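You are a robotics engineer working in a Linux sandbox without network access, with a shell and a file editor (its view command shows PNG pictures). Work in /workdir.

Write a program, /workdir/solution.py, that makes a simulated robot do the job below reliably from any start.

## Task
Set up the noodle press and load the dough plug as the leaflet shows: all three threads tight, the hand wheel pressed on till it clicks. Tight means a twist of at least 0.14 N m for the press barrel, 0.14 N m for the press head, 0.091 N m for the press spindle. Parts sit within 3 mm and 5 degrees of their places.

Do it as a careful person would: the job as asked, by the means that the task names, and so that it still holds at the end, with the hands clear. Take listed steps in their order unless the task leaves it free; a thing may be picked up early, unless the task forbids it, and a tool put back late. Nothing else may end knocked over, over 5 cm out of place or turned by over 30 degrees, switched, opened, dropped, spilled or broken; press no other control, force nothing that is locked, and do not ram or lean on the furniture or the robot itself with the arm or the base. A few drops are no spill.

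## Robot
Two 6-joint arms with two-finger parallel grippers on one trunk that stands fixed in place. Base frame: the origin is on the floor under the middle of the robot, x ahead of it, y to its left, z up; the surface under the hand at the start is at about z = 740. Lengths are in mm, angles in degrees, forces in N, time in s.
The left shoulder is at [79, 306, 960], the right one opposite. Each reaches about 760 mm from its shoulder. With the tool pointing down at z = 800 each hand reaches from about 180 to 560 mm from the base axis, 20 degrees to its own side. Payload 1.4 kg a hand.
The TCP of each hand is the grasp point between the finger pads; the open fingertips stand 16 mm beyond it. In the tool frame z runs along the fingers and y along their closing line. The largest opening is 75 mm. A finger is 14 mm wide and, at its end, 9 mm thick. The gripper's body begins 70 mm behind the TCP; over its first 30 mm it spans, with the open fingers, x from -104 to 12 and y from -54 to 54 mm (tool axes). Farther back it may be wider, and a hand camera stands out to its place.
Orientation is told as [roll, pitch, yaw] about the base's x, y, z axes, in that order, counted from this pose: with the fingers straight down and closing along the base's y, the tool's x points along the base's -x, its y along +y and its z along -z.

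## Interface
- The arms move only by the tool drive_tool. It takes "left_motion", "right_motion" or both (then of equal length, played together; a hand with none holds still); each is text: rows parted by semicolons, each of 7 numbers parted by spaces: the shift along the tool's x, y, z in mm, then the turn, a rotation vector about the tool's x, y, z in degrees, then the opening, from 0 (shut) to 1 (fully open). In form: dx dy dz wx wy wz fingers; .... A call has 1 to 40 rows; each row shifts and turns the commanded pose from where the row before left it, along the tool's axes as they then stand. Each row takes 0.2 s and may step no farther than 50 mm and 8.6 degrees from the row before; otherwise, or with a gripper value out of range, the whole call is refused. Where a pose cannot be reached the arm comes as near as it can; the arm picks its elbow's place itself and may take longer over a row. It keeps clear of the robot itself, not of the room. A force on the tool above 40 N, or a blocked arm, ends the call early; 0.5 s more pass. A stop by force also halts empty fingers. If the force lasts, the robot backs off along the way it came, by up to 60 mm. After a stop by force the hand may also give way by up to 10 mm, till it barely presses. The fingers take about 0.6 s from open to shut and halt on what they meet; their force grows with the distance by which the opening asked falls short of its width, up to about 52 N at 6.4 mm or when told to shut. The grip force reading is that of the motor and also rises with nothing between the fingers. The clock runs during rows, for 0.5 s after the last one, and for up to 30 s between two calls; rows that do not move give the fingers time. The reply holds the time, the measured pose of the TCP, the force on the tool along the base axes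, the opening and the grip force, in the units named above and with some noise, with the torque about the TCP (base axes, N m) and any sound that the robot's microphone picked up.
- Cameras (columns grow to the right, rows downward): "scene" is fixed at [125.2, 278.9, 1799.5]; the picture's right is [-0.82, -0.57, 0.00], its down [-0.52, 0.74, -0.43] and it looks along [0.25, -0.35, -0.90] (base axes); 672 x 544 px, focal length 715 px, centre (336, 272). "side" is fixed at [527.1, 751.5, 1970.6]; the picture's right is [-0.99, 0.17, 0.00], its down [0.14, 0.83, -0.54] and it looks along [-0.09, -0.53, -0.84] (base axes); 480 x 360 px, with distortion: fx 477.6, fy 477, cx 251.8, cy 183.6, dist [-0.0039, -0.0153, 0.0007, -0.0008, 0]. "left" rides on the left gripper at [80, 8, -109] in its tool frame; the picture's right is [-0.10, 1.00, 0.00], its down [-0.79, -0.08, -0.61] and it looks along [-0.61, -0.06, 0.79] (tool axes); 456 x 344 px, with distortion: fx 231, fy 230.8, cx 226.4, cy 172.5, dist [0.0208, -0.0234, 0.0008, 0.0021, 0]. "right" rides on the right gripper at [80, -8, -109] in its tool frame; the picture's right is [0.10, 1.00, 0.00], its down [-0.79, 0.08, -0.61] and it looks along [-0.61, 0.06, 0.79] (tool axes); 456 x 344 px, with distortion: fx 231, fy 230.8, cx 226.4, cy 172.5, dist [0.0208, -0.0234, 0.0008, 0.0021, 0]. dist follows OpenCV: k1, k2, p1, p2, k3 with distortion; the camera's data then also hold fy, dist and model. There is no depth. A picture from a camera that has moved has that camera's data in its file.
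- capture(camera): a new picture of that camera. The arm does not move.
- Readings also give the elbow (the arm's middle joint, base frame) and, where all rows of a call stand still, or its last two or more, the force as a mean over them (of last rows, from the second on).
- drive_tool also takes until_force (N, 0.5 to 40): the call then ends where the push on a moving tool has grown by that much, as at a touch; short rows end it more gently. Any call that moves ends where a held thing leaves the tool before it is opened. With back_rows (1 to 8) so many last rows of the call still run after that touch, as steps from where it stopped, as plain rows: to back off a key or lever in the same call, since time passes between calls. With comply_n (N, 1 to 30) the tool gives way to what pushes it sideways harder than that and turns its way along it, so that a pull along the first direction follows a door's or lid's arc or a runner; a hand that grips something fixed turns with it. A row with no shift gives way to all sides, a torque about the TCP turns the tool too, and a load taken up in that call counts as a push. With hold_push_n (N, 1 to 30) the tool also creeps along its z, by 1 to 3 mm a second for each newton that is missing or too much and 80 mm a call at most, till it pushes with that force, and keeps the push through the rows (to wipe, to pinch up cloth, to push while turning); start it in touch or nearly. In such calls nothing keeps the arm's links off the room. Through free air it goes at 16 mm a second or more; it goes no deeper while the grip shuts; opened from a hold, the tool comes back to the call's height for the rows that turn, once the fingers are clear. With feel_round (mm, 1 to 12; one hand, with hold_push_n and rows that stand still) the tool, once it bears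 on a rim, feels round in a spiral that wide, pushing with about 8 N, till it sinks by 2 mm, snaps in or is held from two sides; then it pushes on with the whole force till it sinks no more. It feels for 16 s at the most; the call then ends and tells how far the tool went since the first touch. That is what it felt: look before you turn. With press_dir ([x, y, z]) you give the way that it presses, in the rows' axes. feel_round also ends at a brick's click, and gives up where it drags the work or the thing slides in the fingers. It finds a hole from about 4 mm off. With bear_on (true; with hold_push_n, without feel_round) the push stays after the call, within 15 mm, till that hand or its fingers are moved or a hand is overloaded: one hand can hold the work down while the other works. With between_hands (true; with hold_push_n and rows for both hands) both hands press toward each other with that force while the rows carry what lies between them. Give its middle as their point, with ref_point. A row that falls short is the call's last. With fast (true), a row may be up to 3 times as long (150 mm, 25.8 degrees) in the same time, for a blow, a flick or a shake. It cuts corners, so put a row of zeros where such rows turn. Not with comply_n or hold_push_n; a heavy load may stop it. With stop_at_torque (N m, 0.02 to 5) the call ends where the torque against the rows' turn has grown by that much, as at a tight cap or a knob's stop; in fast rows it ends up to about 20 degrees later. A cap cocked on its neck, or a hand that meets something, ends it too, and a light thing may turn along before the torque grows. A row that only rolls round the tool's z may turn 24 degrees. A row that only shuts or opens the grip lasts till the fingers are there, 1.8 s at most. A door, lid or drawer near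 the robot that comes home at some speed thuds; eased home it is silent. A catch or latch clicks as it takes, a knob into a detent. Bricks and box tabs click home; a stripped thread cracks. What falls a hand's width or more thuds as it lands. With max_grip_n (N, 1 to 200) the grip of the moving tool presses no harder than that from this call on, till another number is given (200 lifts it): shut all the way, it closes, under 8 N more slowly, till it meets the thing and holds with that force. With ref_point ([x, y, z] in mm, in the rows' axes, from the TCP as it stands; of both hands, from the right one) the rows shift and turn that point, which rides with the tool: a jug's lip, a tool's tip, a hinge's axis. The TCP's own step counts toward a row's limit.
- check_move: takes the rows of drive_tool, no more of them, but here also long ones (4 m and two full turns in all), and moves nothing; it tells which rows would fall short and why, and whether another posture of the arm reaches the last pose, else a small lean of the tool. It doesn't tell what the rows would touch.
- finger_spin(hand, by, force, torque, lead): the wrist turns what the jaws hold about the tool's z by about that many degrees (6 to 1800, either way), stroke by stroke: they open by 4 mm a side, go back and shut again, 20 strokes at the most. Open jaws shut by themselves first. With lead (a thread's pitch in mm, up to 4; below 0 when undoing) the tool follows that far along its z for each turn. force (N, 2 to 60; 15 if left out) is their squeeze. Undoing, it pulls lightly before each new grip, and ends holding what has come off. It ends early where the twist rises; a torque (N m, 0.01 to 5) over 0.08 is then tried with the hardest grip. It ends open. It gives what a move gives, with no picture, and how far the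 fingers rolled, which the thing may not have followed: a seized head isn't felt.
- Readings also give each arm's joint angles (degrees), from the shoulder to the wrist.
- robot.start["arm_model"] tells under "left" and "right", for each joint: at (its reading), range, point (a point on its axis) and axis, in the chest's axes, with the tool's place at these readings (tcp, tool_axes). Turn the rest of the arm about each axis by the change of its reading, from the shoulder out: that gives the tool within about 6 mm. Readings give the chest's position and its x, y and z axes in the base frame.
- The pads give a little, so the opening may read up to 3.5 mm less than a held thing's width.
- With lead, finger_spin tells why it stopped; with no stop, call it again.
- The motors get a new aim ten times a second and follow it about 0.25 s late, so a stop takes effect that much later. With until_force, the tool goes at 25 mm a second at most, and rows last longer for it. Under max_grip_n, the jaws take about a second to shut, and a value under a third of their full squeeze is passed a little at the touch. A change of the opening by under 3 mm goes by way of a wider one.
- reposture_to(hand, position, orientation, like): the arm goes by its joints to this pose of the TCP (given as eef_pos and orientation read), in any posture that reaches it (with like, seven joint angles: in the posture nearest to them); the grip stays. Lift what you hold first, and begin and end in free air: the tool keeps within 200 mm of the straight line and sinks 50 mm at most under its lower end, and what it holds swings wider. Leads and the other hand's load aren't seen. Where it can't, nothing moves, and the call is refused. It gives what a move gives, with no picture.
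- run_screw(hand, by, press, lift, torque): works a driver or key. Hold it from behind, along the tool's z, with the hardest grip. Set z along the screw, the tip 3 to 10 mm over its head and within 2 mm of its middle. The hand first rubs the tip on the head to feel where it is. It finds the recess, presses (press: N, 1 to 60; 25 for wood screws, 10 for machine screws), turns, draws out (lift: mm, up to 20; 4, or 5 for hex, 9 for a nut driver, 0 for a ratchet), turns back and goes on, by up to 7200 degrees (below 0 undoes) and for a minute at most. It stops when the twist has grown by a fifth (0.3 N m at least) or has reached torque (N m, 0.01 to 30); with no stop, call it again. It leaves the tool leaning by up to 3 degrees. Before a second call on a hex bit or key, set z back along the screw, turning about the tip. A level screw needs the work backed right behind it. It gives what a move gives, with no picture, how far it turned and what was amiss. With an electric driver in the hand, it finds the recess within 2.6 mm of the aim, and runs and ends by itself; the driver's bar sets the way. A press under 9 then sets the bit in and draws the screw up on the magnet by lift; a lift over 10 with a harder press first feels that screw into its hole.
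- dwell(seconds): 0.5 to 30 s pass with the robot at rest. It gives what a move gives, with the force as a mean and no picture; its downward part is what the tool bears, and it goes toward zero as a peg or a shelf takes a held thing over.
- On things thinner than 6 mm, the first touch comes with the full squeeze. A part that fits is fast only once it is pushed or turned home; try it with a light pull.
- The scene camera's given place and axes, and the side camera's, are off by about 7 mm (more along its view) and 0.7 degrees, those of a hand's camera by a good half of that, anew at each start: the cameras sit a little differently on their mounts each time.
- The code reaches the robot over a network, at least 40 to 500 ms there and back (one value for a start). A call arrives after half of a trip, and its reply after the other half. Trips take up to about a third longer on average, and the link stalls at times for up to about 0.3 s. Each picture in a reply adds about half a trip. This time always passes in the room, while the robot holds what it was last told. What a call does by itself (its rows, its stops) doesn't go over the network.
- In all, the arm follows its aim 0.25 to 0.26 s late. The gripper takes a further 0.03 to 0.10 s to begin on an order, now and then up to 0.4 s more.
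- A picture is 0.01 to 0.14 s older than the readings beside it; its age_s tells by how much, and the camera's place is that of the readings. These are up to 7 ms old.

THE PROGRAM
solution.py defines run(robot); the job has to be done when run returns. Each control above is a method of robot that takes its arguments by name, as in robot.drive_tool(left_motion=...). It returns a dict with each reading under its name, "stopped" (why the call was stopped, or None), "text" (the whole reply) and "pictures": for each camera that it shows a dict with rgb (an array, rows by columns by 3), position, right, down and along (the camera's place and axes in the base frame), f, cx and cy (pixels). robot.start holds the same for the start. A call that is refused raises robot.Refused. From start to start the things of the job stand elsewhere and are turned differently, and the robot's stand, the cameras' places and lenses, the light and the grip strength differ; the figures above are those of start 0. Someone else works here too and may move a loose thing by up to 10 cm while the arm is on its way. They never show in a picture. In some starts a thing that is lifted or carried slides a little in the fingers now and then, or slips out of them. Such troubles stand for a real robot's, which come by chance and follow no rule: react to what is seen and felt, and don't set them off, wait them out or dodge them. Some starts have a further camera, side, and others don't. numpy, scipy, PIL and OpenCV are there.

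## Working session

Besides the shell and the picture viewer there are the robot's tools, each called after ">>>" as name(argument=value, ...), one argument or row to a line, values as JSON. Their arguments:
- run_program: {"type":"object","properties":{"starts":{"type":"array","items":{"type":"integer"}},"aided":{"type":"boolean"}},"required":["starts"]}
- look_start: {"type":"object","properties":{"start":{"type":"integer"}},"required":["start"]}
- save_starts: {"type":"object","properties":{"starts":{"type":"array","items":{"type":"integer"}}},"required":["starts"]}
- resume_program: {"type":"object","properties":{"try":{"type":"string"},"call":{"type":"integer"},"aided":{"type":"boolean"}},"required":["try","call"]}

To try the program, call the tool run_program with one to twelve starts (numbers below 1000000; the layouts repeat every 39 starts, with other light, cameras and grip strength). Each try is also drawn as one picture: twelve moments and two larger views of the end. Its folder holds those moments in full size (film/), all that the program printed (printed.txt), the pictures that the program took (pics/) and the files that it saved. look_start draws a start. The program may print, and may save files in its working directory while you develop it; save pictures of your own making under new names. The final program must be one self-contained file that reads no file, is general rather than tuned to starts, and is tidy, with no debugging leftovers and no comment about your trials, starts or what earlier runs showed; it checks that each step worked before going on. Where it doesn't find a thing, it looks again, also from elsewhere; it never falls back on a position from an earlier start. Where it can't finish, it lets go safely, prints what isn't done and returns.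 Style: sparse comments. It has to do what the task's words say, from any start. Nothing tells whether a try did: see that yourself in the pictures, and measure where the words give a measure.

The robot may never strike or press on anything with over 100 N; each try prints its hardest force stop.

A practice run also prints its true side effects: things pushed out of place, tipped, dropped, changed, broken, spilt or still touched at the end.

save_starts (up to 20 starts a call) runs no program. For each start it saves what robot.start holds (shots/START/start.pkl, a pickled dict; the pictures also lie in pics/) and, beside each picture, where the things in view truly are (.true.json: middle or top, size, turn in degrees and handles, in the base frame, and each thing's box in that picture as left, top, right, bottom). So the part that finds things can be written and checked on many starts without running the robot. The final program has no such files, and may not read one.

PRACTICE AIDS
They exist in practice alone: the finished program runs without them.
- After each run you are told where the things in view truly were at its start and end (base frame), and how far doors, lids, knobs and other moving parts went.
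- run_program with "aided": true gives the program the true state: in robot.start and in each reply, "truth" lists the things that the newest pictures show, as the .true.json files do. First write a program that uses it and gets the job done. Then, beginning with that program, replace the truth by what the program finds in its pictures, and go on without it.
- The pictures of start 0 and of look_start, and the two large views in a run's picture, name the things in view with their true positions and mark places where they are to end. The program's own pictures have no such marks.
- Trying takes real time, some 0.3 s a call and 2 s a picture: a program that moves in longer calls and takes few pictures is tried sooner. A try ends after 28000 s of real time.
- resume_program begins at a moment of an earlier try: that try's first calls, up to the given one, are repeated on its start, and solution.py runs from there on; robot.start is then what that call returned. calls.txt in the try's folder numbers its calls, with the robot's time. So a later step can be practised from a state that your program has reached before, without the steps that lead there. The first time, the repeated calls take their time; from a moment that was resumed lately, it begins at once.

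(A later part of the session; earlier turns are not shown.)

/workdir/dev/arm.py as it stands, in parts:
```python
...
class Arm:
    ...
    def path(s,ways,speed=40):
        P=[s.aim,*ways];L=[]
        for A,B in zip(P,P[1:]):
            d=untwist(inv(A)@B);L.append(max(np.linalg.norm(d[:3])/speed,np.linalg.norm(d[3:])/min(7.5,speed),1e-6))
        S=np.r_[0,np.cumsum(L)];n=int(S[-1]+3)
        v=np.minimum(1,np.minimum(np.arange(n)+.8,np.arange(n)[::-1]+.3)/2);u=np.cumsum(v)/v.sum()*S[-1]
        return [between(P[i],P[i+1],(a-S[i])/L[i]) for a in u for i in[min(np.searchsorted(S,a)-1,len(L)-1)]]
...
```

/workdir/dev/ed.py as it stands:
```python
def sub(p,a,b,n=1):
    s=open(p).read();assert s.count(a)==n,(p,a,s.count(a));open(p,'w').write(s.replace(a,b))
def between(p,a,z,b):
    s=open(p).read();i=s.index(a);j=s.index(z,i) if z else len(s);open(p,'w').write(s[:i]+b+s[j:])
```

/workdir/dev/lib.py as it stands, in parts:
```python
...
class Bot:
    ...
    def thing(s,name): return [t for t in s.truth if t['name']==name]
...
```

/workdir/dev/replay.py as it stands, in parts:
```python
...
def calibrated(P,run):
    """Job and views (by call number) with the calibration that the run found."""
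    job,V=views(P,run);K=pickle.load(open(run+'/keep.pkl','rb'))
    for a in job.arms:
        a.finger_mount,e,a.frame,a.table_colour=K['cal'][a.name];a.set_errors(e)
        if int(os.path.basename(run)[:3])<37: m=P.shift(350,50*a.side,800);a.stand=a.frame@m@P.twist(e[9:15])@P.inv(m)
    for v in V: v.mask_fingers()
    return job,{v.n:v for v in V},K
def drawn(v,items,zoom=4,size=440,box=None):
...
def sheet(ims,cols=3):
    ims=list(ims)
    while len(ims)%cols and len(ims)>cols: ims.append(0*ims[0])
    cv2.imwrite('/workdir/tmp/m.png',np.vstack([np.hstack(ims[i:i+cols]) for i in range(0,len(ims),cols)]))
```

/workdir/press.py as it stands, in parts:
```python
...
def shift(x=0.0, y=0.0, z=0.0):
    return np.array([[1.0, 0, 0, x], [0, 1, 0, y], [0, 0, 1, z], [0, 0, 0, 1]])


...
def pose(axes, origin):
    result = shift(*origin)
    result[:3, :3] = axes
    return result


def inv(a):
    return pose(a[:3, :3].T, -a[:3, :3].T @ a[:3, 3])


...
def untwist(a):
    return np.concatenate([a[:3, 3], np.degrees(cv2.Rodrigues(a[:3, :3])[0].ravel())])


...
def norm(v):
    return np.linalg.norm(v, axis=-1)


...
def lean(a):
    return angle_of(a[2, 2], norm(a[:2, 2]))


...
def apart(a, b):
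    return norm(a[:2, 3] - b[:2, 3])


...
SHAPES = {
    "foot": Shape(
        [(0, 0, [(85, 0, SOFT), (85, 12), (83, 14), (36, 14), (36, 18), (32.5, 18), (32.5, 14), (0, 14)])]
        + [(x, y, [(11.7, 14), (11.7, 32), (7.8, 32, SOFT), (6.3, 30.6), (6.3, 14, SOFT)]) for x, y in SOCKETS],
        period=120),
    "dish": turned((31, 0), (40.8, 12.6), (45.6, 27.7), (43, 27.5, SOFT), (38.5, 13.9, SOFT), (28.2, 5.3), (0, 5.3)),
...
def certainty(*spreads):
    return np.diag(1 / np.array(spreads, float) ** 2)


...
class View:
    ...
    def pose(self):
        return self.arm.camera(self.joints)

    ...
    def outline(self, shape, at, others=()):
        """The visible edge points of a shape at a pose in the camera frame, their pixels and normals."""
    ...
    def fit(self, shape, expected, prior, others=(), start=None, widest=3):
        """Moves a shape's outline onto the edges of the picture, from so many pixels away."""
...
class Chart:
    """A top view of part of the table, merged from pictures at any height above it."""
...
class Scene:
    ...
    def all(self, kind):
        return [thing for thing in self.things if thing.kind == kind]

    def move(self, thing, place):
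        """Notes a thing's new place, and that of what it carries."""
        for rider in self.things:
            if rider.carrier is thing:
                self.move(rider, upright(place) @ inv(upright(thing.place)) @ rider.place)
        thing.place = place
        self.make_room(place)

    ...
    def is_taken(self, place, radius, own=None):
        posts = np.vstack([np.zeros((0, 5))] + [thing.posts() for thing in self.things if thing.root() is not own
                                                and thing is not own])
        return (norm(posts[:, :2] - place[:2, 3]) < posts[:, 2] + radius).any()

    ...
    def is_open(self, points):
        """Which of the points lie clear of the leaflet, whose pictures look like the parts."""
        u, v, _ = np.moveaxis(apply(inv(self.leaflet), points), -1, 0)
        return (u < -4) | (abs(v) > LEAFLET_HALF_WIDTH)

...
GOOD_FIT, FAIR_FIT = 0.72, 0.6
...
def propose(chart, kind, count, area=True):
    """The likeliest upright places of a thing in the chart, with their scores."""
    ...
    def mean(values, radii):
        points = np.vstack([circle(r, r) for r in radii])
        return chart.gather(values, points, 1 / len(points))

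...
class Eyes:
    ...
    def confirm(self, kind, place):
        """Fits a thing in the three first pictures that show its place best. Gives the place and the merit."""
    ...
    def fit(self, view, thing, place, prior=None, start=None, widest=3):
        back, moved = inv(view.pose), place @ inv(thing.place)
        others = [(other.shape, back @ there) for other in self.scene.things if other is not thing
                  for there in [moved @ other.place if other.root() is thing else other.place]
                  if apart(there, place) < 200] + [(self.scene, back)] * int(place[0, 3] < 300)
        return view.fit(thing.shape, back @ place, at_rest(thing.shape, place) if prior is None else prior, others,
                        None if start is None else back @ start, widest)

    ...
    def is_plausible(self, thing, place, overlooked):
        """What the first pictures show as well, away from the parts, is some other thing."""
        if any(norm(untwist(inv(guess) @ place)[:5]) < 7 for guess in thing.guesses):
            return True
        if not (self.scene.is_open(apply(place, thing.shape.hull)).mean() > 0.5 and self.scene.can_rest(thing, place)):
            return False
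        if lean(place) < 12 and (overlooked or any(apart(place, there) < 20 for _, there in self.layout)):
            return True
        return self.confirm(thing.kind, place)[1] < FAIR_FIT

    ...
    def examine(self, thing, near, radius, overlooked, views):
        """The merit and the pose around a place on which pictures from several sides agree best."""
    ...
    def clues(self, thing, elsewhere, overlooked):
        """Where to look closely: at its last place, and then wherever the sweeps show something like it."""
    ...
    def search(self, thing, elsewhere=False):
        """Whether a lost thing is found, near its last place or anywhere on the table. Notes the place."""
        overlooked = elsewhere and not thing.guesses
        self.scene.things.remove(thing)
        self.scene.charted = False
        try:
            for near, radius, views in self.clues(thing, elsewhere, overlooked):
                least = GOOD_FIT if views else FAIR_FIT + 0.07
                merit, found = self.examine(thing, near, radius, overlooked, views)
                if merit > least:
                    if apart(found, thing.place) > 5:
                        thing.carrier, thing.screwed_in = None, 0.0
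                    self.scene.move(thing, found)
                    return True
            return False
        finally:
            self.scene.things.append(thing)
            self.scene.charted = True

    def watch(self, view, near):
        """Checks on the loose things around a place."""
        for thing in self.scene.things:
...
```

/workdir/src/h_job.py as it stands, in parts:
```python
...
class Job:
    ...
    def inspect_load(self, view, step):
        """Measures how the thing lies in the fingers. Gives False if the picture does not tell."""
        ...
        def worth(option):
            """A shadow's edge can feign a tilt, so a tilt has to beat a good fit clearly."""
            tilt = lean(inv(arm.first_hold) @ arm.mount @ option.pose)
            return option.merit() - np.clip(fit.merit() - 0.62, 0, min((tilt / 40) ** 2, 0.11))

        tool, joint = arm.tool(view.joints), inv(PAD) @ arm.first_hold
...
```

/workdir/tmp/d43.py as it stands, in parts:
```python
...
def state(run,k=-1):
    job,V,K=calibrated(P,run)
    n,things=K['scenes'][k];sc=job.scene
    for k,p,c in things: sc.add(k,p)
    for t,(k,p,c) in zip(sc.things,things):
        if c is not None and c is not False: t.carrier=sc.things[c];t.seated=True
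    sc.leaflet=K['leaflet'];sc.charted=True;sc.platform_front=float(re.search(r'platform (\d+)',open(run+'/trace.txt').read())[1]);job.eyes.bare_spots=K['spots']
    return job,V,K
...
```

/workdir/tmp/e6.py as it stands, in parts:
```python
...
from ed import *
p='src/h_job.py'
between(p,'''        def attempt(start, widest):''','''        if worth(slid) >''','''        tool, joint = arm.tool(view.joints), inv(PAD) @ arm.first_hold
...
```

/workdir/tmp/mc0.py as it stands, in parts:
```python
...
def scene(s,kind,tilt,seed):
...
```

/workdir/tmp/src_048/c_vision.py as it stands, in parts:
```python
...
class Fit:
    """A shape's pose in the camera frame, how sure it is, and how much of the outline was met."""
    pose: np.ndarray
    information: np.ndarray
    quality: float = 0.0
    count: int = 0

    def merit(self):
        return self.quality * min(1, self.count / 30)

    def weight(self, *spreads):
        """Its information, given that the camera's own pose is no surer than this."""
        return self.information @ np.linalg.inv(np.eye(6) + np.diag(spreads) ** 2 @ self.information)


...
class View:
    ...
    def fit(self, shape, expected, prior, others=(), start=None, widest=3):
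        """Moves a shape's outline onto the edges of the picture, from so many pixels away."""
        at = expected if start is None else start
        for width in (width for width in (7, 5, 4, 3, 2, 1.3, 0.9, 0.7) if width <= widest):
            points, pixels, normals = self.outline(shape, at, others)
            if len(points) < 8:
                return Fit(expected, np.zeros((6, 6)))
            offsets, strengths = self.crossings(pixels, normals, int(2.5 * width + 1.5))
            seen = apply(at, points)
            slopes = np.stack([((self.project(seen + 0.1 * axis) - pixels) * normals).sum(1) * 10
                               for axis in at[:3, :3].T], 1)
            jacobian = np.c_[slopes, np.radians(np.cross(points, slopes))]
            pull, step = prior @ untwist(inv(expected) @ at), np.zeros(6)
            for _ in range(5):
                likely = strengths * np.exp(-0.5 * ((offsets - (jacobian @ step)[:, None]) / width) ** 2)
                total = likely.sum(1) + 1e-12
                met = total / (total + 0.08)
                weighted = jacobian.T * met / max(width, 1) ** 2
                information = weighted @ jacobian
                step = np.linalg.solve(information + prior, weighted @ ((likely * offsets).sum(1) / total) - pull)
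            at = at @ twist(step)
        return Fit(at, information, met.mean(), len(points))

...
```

```bash
cd /workdir; cat > tmp/w3.py <<'E'
import sys;sys.path[:0]=['/workdir','/workdir/dev','/workdir/tmp']
from d43 import *
job,V,K=state('runs/052_start226',0)
e=job.eyes;e.layout=[(t.shape,t.place) for t in job.scene.things]
T=P.shift(734,124,740)
for upto in (70,80,120,162):
    e.views=[v for n,v in V.items() if n<=upto]
    ch=P.Chart(e.views,*P.TABLE_AREA)
    print(upto,len(e.views))
    for pl,sc in P.propose(ch,'spindle',12):
        if not job.scene.is_taken(pl,2): print('   ',pl[:2,3],round(sc,2),job.scene.is_open(pl[:3,3]),round(e.confirm('spindle',pl)[1],2))
    print('   true',e.confirm('spindle',T))
S=P.SHAPES['spindle']
vs=sorted([v for n,v in V.items() if len(v.outline(S,P.inv(v.pose)@T)[0])>30 and (n<163 or 784<n<797)],key=lambda v:P.norm((v.pose-T)[:3,3]))
ims=[]
for v in vs[:12]:
    f=v.fit(S,P.inv(v.pose)@T,P.certainty(3,3,1.5,.7,.7,4));print(v.n,round(P.norm((v.pose-T)[:3,3])),round(f.quality,2),f.count,(v.pose@f.pose)[:3,3])
    ims.append(drawn(v,[(S,f.pose)],zoom=8,size=300,box=30))
sheet(ims,4)
E
python tmp/w3.py
```

```text
70 34
    [555.  522.5] 0.32 True 0.45
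    [302.5 422.5] 0.22 True 0.3
    [345. 450.] 0.21 True 0.0
    [325. 435.] 0.18 True 0.38
    [ 497.5 -577.5] 0.17 True 0.47
    [285. 480.] 0.16 True 0.0
    [280. 505.] 0.16 True 0.22
    [400. 140.] 0.16 True 0.68
    [280. 535.] 0.16 True 0.2
   true (array([[  1. ,  -0. ,   0. , 736.3],
       [  0. ,   1. ,   0. , 123.7],
       [  0. ,   0. ,   1. , 740. ],
       [  0. ,   0. ,   0. ,   1. ]]), np.float64(0.7096728646477439))
80 38
    [565.  502.5] 0.19 True 0.32
    [ 497.5 -577.5] 0.17 True 0.47
    [400. 140.] 0.16 True 0.68
    [767.5 527.5] 0.15 True 0.36
    [340. 135.] 0.14 True 0.0
    [435. 120.] 0.13 True 0.54
    [467.5 550. ] 0.13 True 0.52
    [ 172.5 -482.5] 0.12 True 0.04
    [432.5 430. ] 0.12 True 0.24
   true (array([[  1. ,  -0. ,   0. , 736.3],
       [  0. ,   1. ,   0. , 123.7],
       [  0. ,   0. ,   1. , 740. ],
       [  0. ,   0. ,   0. ,   1. ]]), np.float64(0.7096728646477439))
120 58
    [ 170.  -482.5] 0.12 True 0.18
    [397.5 137.5] 0.12 True 0.64
    [ 490. -585.] 0.12 True 0.51
    [ 170. -430.] 0.1 True 0.17
    [335. 140.] 0.1 True 0.48
    [277.5 215. ] 0.1 True 0.24
    [737.5 122.5] 0.1 True 0.67
    [ 752.5 -217.5] 0.1 False 0.49
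    [ 247.5 -607.5] 0.1 True 0.18
   true (array([[  1. ,  -0. ,   0. , 736.9],
       [  0. ,   1. ,   0. , 123.2],
       [  0. ,   0. ,   1. , 740. ],
       [  0. ,   0. ,   0. ,   1. ]]), np.float64(0.6706523521034466))
162 78
    [ 490. -585.] 0.12 True 0.51
    [427.5 225. ] 0.11 True 0.33
    [ 252.5 -425. ] 0.11 True 0.18
    [437.5 122.5] 0.1 True 0.4
    [737.5 122.5] 0.1 True 0.65
    [277.5 477.5] 0.09 True 0.2
    [457.5 555. ] 0.09 True 0.47
    [ 752.5 -217.5] 0.09 False 0.49
    [327.5 435. ] 0.09 True 0.27
   true (array([[  1. ,   0. ,   0. , 737.1],
       [ -0. ,   1. ,   0. , 122.6],
       [  0. ,   0. ,   1. , 740. ],
       [  0. ,   0. ,   0. ,   1. ]]), np.float64(0.6491259052828442))
789 301 0.65 118 [735.9 121.4 739.2]
793 435 0.68 118 [737.7 121.5 741.5]
791 438 0.69 118 [736.5 121.2 740.3]
796 457 0.74 118 [734.  121.4 738.9]
118 462 0.65 118 [736.9 122.6 740.5]
160 462 0.64 119 [737.5 123.2 740.6]
146 468 0.65 121 [737.1 122.5 741.1]
48 473 0.71 89 [736.4 123.7 740.6]
162 487 0.69 120 [738.4 122.6 741. ]
116 488 0.67 122 [736.6 124.2 740.4]
158 510 0.62 90 [735.9 124.8 740.8]
120 511 0.67 121 [737.7 123.2 741.9]
```

View /workdir/tmp/m.png

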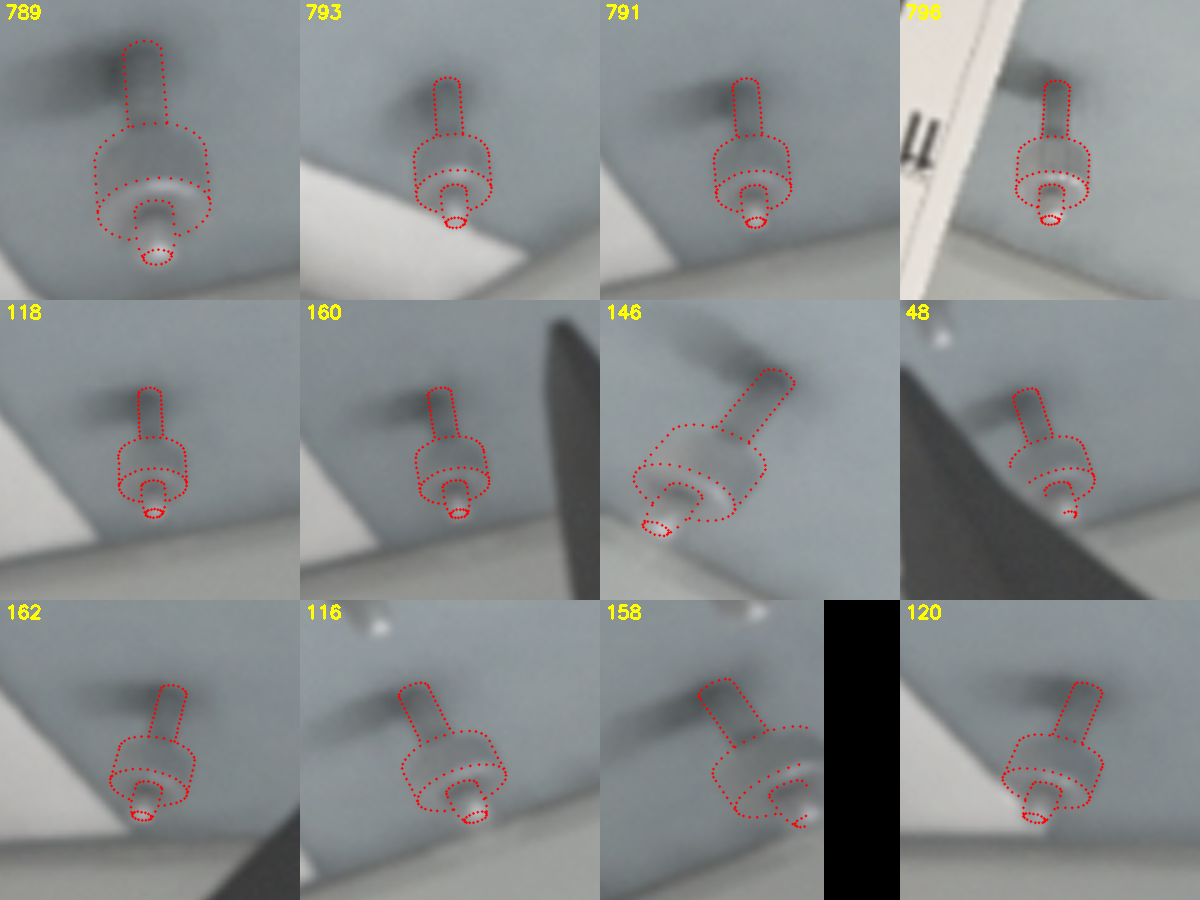

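```bash
cd /workdir; cat dev/ed.py; cp -r src tmp/src_052; python - <<'E'
import sys;sys.path.insert(0,'dev')
from ed import *
sub('src/c_vision.py','''    """A shape's pose in the camera frame, how sure it is, and how much of the outline was met."""
    pose: np.ndarray
    information: np.ndarray
    quality: float = 0.0
    count: int = 0
''','''    """A shape's pose in the camera frame, how sure it is, how much of the outline was met and how big that is."""
    pose: np.ndarray
    information: np.ndarray
    quality: float = 0.0
    count: int = 0
    size: float = 1.0
''')
sub('src/c_vision.py','return Fit(at, information, met.mean(), len(points))','return Fit(at, information, met.mean(), len(points), norm(pixels.std(0)))')
sub('src/h_job.py','''            """A shadow's edge can feign a tilt, so a tilt has to beat a good fit clearly."""
            tilt = lean(inv(arm.first_hold) @ arm.mount @ option.pose)
            return option.merit() - np.clip(fit.merit() - 0.62, 0, min((tilt / 40) ** 2, 0.11))
''','''            """A shadow's edge can feign a tilt, and an outline that is seen end on fits any cluttered spot."""
            tilt = lean(inv(arm.first_hold) @ arm.mount @ option.pose)
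            doubt = np.clip(fit.merit() - 0.62, 0, min((tilt / 40) ** 2, 0.11))
            return option.merit() * min(1, 1.5 * option.size / fit.size) - doubt
''')
E
cat > tmp/w4.py <<'E'
import sys;sys.path[:0]=['/workdir','/workdir/dev','/workdir/tmp']
from d43 import *
def case(run,ns):
    job,V,K=calibrated(P,run);ims=[]
    for n in ns:
        k=max(i for i,(m,_) in enumerate(K['scenes']) if m<=n)
        job,V,K=state(run,k)
        f=[f for f in K['fits'] if f[0]==n][0];v=V[n];arm=v.arm
        step=[s for s in P.STEPS if s.kind==f[1]][0]
        t=min(job.scene.all(f[1]),key=lambda t:t.seated)
        arm.load=t;arm.first_hold=arm.hold=h0=arm.mount@f[2];P.grips=lambda *a:True
        t.place=v.pose@f[2]
        r=job.inspect_load(v,step)
        print(run,n,f[1],round(f[4],2),r,P.untwist(P.inv(h0)@arm.hold),'lean',round(P.lean(t.place),1))
        ims.append(drawn(v,[(t.shape,P.inv(arm.mount)@arm.hold)],box=85,size=330))
    return ims
if __name__=='__main__':
  ims=[]
  for run,ns in (('038_start35',[130]),('039_start41',[206]),('052_start226',[249,400,403]),('052_start230',[129]),('038_start41',[322]),('037_start37',[843])):
    ims+=case('runs/'+run,ns)
  sheet(ims,4)
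E
python build.py; python tmp/w4.py
```

```text
def sub(p,a,b,n=1):
    s=open(p).read();assert s.count(a)==n,(p,a,s.count(a));open(p,'w').write(s.replace(a,b))
def between(p,a,z,b):
    s=open(p).read();i=s.index(a);j=s.index(z,i) if z else len(s);open(p,'w').write(s[:i]+b+s[j:])
runs/038_start35 130 leg 0.58 True [-0.6 -3.7 14.   1.   0.3  0.1] lean 1.5
runs/039_start41 206 leg 0.58 True [-11.3  -7.1 -12.3  -6.3  11.2   0.1] lean 11.9
runs/052_start226 249 leg 0.65 True [-0.3 -0.7 -0.  -0.2  0.2  0.1] lean 0.7
runs/052_start226 400 leg 0.54 True [-36.7   1.5   2.1   1.1  21.1   4.7] lean 94.6
runs/052_start226 403 leg 0.24 True [ 25.1   1.1  -9.1  -0.5 -16.8  -3.7] lean 57.6
runs/052_start230 129 leg 0.68 True [-0.5 -1.4  0.1 -0.7  0.3  0.1] lean 0.4
runs/038_start41 322 cradle 0.42 True [ 1.9  5.3 -7.  19.1 -4.8 -3. ] lean 20.8
runs/037_start37 843 wheel 0.62 True [ -6.1  -3.6   7.  -29.1  41.4  -3.5] lean 53.4
```

View /workdir/tmp/m.png

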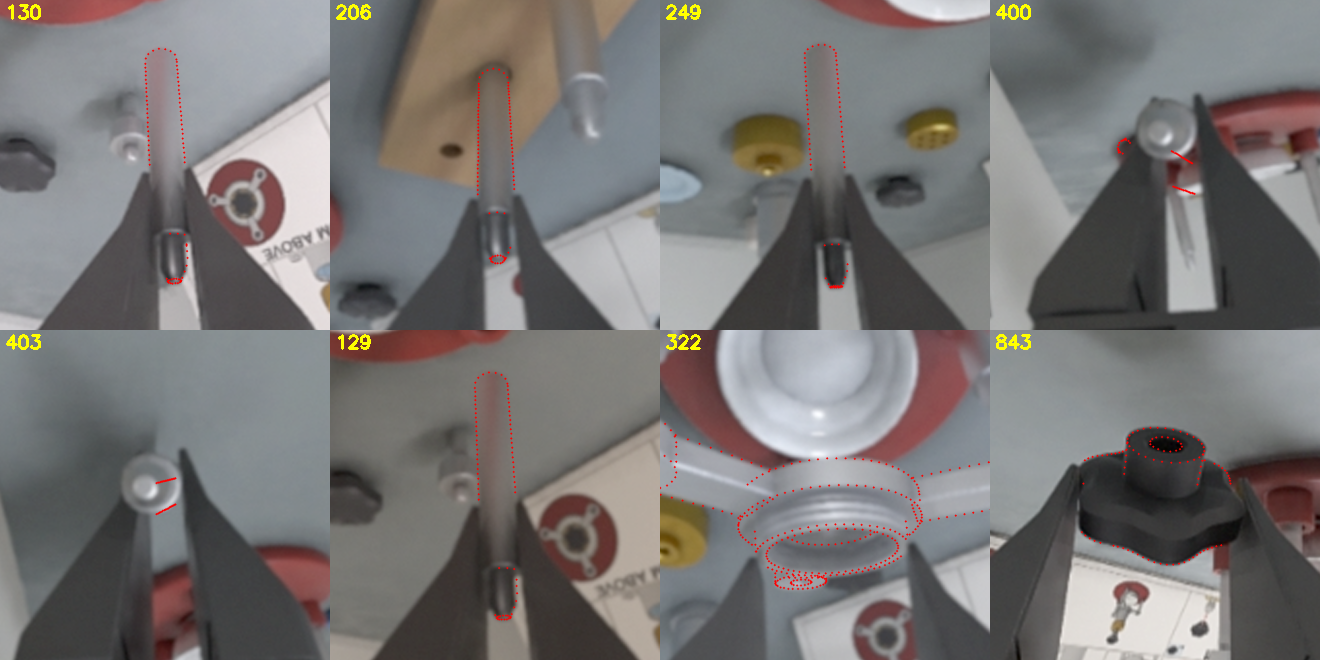

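```bash
cd /workdir; python - <<'E'
import sys;sys.path.insert(0,'dev')
from ed import *
sub('src/f_finding.py','''        """What the first pictures show as well, away from the parts, is some other thing."""
''','''        """What the first pictures show as well, away from the parts, is some other thing, unless it was overlooked."""
''')
sub('src/f_finding.py','''        if lean(place) < 12 and (overlooked or any(apart(place, there) < 20 for _, there in self.layout)):
            return True
''','''        if overlooked or lean(place) < 12 and any(apart(place, there) < 20 for _, there in self.layout):
            return lean(place) < 12
''')
between('src/f_finding.py','''        overlooked = elsewhere and not thing.guesses
        self.scene.things.remove(thing)''','''        finally:
            self.scene.things.append(thing)''','''        overlooked = elsewhere and not thing.guesses
        self.scene.things.remove(thing)
        self.scene.charted = False
        try:
            best, found = FAIR_FIT + 0.02, None
            for near, radius, views in self.clues(thing, elsewhere, overlooked):
                least = GOOD_FIT if views else FAIR_FIT + 0.07
                merit, place = self.examine(thing, near, radius, overlooked, views)
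                if merit > (best if overlooked else least):
                    best, found = merit, place
                if merit > least:
                    break
            if found is None:
                return False
            if apart(found, thing.place) > 5:
                thing.carrier, thing.screwed_in = None, 0.0
            self.scene.move(thing, found)
            return True
''')
E
python build.py; awk 'length>120' press.py; cat src/e_scene.py | sed -n 1,140p
```

```text
# The scene

REACH = 720.0
TRAVEL_MARGINS = (22, 15, 9, 5)
SELF_MARGIN = 7.0  # the robot keeps its gripper this far from its platform, going by the readings
LEAFLET_HALF_WIDTH, LEAFLET_HEIGHT, LEAFLET_LEAN = 210.0, 265.0, 36.0
ROBOT_POSTS = np.array([[60, 300, 62, 800, 1000], [60, -300, 62, 800, 1000], [0, 0, 80, 800, 1600]], float)
PARKED_POSTS = np.array([[280, 415, 105, 980, 1400], [140, 345, 60, 1000, 1400]], float)


def to_platform(points, front=161):
    return (abs(points - [0, 0, 825]) - [front, 450, 32]).max(-1)


def to_posts(points, posts):
    """The distance from each point to each upright cylinder (x, y, radius, bottom, top)."""
    (x, y, z), (px, py, radii, low, high) = np.hsplit(points, 3), posts.T
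    radial, axial = np.hypot(x - px, y - py) - radii, np.maximum(low - z, z - high)
    return np.where((radial > 0) & (axial > 0), np.hypot(radial, axial), np.maximum(radial, axial))


class Thing:
    def __init__(self, kind, place, carrier=None):
        self.kind, self.shape, self.place, self.carrier = kind, SHAPES[kind], place, carrier
        self.guesses, self.failed_grasps, self.setbacks, self.doubted = [], [], 0, False
        self.seated, self.screwed_in = kind == "foot", 0.0

    @property
    def fitted(self):
        return self.seated and self.root().kind == "foot"

    @property
    def fallen(self):
        return lean(self.place) > 12

    @property
    def bottom(self):
        return apply(self.place, self.shape.hull)[:, 2].min()

    @property
    def is_raised(self):
        return self.bottom > TABLE + 3

    def root(self):
        return self.carrier.root() if self.carrier else self

    def squared(self):
        """Its place without the slight lean, or the turn about its own axis, that a picture may suggest."""
        if not self.fallen:
            return upright(self.place)
        if self.shape.period:
            return self.place
        return shift(*self.place[:3, 3]) @ rz(angle_of(*self.place[:2, 2])) @ ry(lean(self.place))

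    def posts(self):
        """Upright cylinders (x, y, radius, bottom, top) that contain it."""
        x, y, r, low, high = self.shape.posts.T
        if not self.fallen:
            bottoms = apply(self.place, np.c_[x, y, low])
            return np.c_[bottoms[:, :2], r, bottoms[:, 2], bottoms[:, 2] + high - low]
        return np.vstack([np.c_[centres[:, :2], r, centres[:, 2] - r, centres[:, 2] + r]
                          for z in np.linspace(low, high, 5) for centres in [apply(self.place, np.c_[x, y, z])]])


class Scene:
    """What is known to stand on the table. Till that is charted, all of its first 110 mm count as taken."""

    def __init__(self):
        self.things, self.leaflet, self.platform_front, self.charted = [], shift(480, 0, TABLE), 170.0, False
        self.low_walls, self.high_walls = np.array([-np.inf, -545.0]), np.array([700.0, 545.0])

    def make_room(self, place):
        """There may be a wall a hand's width beyond any part."""
        self.low_walls = np.minimum(self.low_walls, place[:2, 3] - 92)
        self.high_walls = np.maximum(self.high_walls, place[:2, 3] + 92)

    def add(self, kind, place, carrier=None):
        self.things.append(Thing(kind, place, carrier))
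        if kind != "saucer":
            self.make_room(place)
        return self.things[-1]

    def all(self, kind):
        return [thing for thing in self.things if thing.kind == kind]

    def move(self, thing, place):
        """Notes a thing's new place, and that of what it carries."""
        for rider in self.things:
            if rider.carrier is thing:
                self.move(rider, upright(place) @ inv(upright(thing.place)) @ rider.place)
        thing.place = place
        self.make_room(place)

    def posts(self, skip=None):
        return np.vstack([np.zeros((0, 5))] + [thing.posts() for thing in self.things if thing is not skip])

    def is_taken(self, place, radius, own=None):
        posts = np.vstack([np.zeros((0, 5))] + [thing.posts() for thing in self.things if thing.root() is not own
                                                and thing is not own])
        return (norm(posts[:, :2] - place[:2, 3]) < posts[:, 2] + radius).any()

    def can_rest(self, thing, place):
        """Whether a thing at this place would be clear of the others, with its weight borne."""
        skin = apply(place, thing.shape.skin)
        gaps = np.minimum(to_posts(skin, self.posts(thing)).min(1), skin[:, 2] - TABLE)
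        if not -8 < gaps.min() < 5:
            return False
        footing = cv2.convexHull(np.float32(skin[gaps < max(gaps.min() + 3, 5), :2]))
        return cv2.pointPolygonTest(footing, tuple(apply(place, [0, 0, thing.shape.height / 2])[:2]), True) > -10

    def is_open(self, points):
        """Which of the points lie clear of the leaflet, whose pictures look like the parts."""
        u, v, _ = np.moveaxis(apply(inv(self.leaflet), points), -1, 0)
        return (u < -4) | (abs(v) > LEAFLET_HALF_WIDTH)

    def hides(self, points, eye, _near=None):
        """Which of the points the platform hides from the eye."""
        return to_platform(np.linspace(eye, points, 30), self.platform_front).min(0) < 3

    def ledges(self, near, radius):
        """Closely spaced points around a place on which a fallen thing may lie."""
        steps = np.arange(-radius, radius, 3.0)
        points = np.stack(np.meshgrid(steps, steps), -1).reshape(-1, 2)
        points = points[norm(points) < radius] + near[:2, 3]
        points = points[(points[:, 0] > self.platform_front - 20) & (norm(abs(points) - [60, 300]) < REACH)]
        heights = np.full(len(points), TABLE)
        for x, y, r, low, high in self.posts():
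            if low < TABLE + 40:
                heights = np.maximum(heights, np.round(high) * (norm(points - [x, y]) < r - 2))
        points = np.c_[points, heights]
        return points[(heights < TABLE + 29) & self.is_open(points)]

    def gauge(self, arm, opening, skip=None, loaded=False, floor=TABLE - 5):
        """A function of the joints that tells how far the arm stays from everything."""
        rigid, gripper = hand_spheres(opening), hand_spheres(opening)[:-2]
        if loaded:
            rigid = np.vstack([rigid, np.pad(apply(arm.hold, arm.load.shape.hull), ((0, 0), (0, 1)))])
        posts = np.vstack([ROBOT_POSTS, PARKED_POSTS * [1, -arm.side, 1, 1, 1], self.posts(skip)])
        if skip and skip.fallen and not loaded:  # the fingertips may touch what it lies on
            posts[abs(posts[:, 4] - skip.bottom) < 6, 4] -= 6
```

```bash
cd /workdir; python - <<'E'
import sys;sys.path.insert(0,'dev')
from ed import *
sub('src/f_finding.py','''            best, found = FAIR_FIT + 0.02, None
''','''            best, found = FAIR_FIT + 0.02 if overlooked and not thing.doubted else 1, None  # it has to be somewhere
''')
sub('src/f_finding.py','if merit > (best if overlooked else least):','if merit > min(best, least):')
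E
python build.py hook trace wraps; awk 'length>120' press.py; python -c "import press"; sed -n '/def search/,/def watch/p' press.py
```

```text
    def search(self, thing, elsewhere=False):
        """Whether a lost thing is found, near its last place or anywhere on the table. Notes the place."""
        overlooked = elsewhere and not thing.guesses
        self.scene.things.remove(thing)
        self.scene.charted = False
        try:
            best, found = FAIR_FIT + 0.02 if overlooked and not thing.doubted else 1, None  # it has to be somewhere
            for near, radius, views in self.clues(thing, elsewhere, overlooked):
                least = GOOD_FIT if views else FAIR_FIT + 0.07
                merit, place = self.examine(thing, near, radius, overlooked, views)
                if merit > min(best, least):
                    best, found = merit, place
                if merit > least:
                    break
            if found is None:
                return False
            if apart(found, thing.place) > 5:
                thing.carrier, thing.screwed_in = None, 0.0
            self.scene.move(thing, found)
            return True
        finally:
            self.scene.things.append(thing)
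            self.scene.charted = True

    def watch(self, view, near):
```

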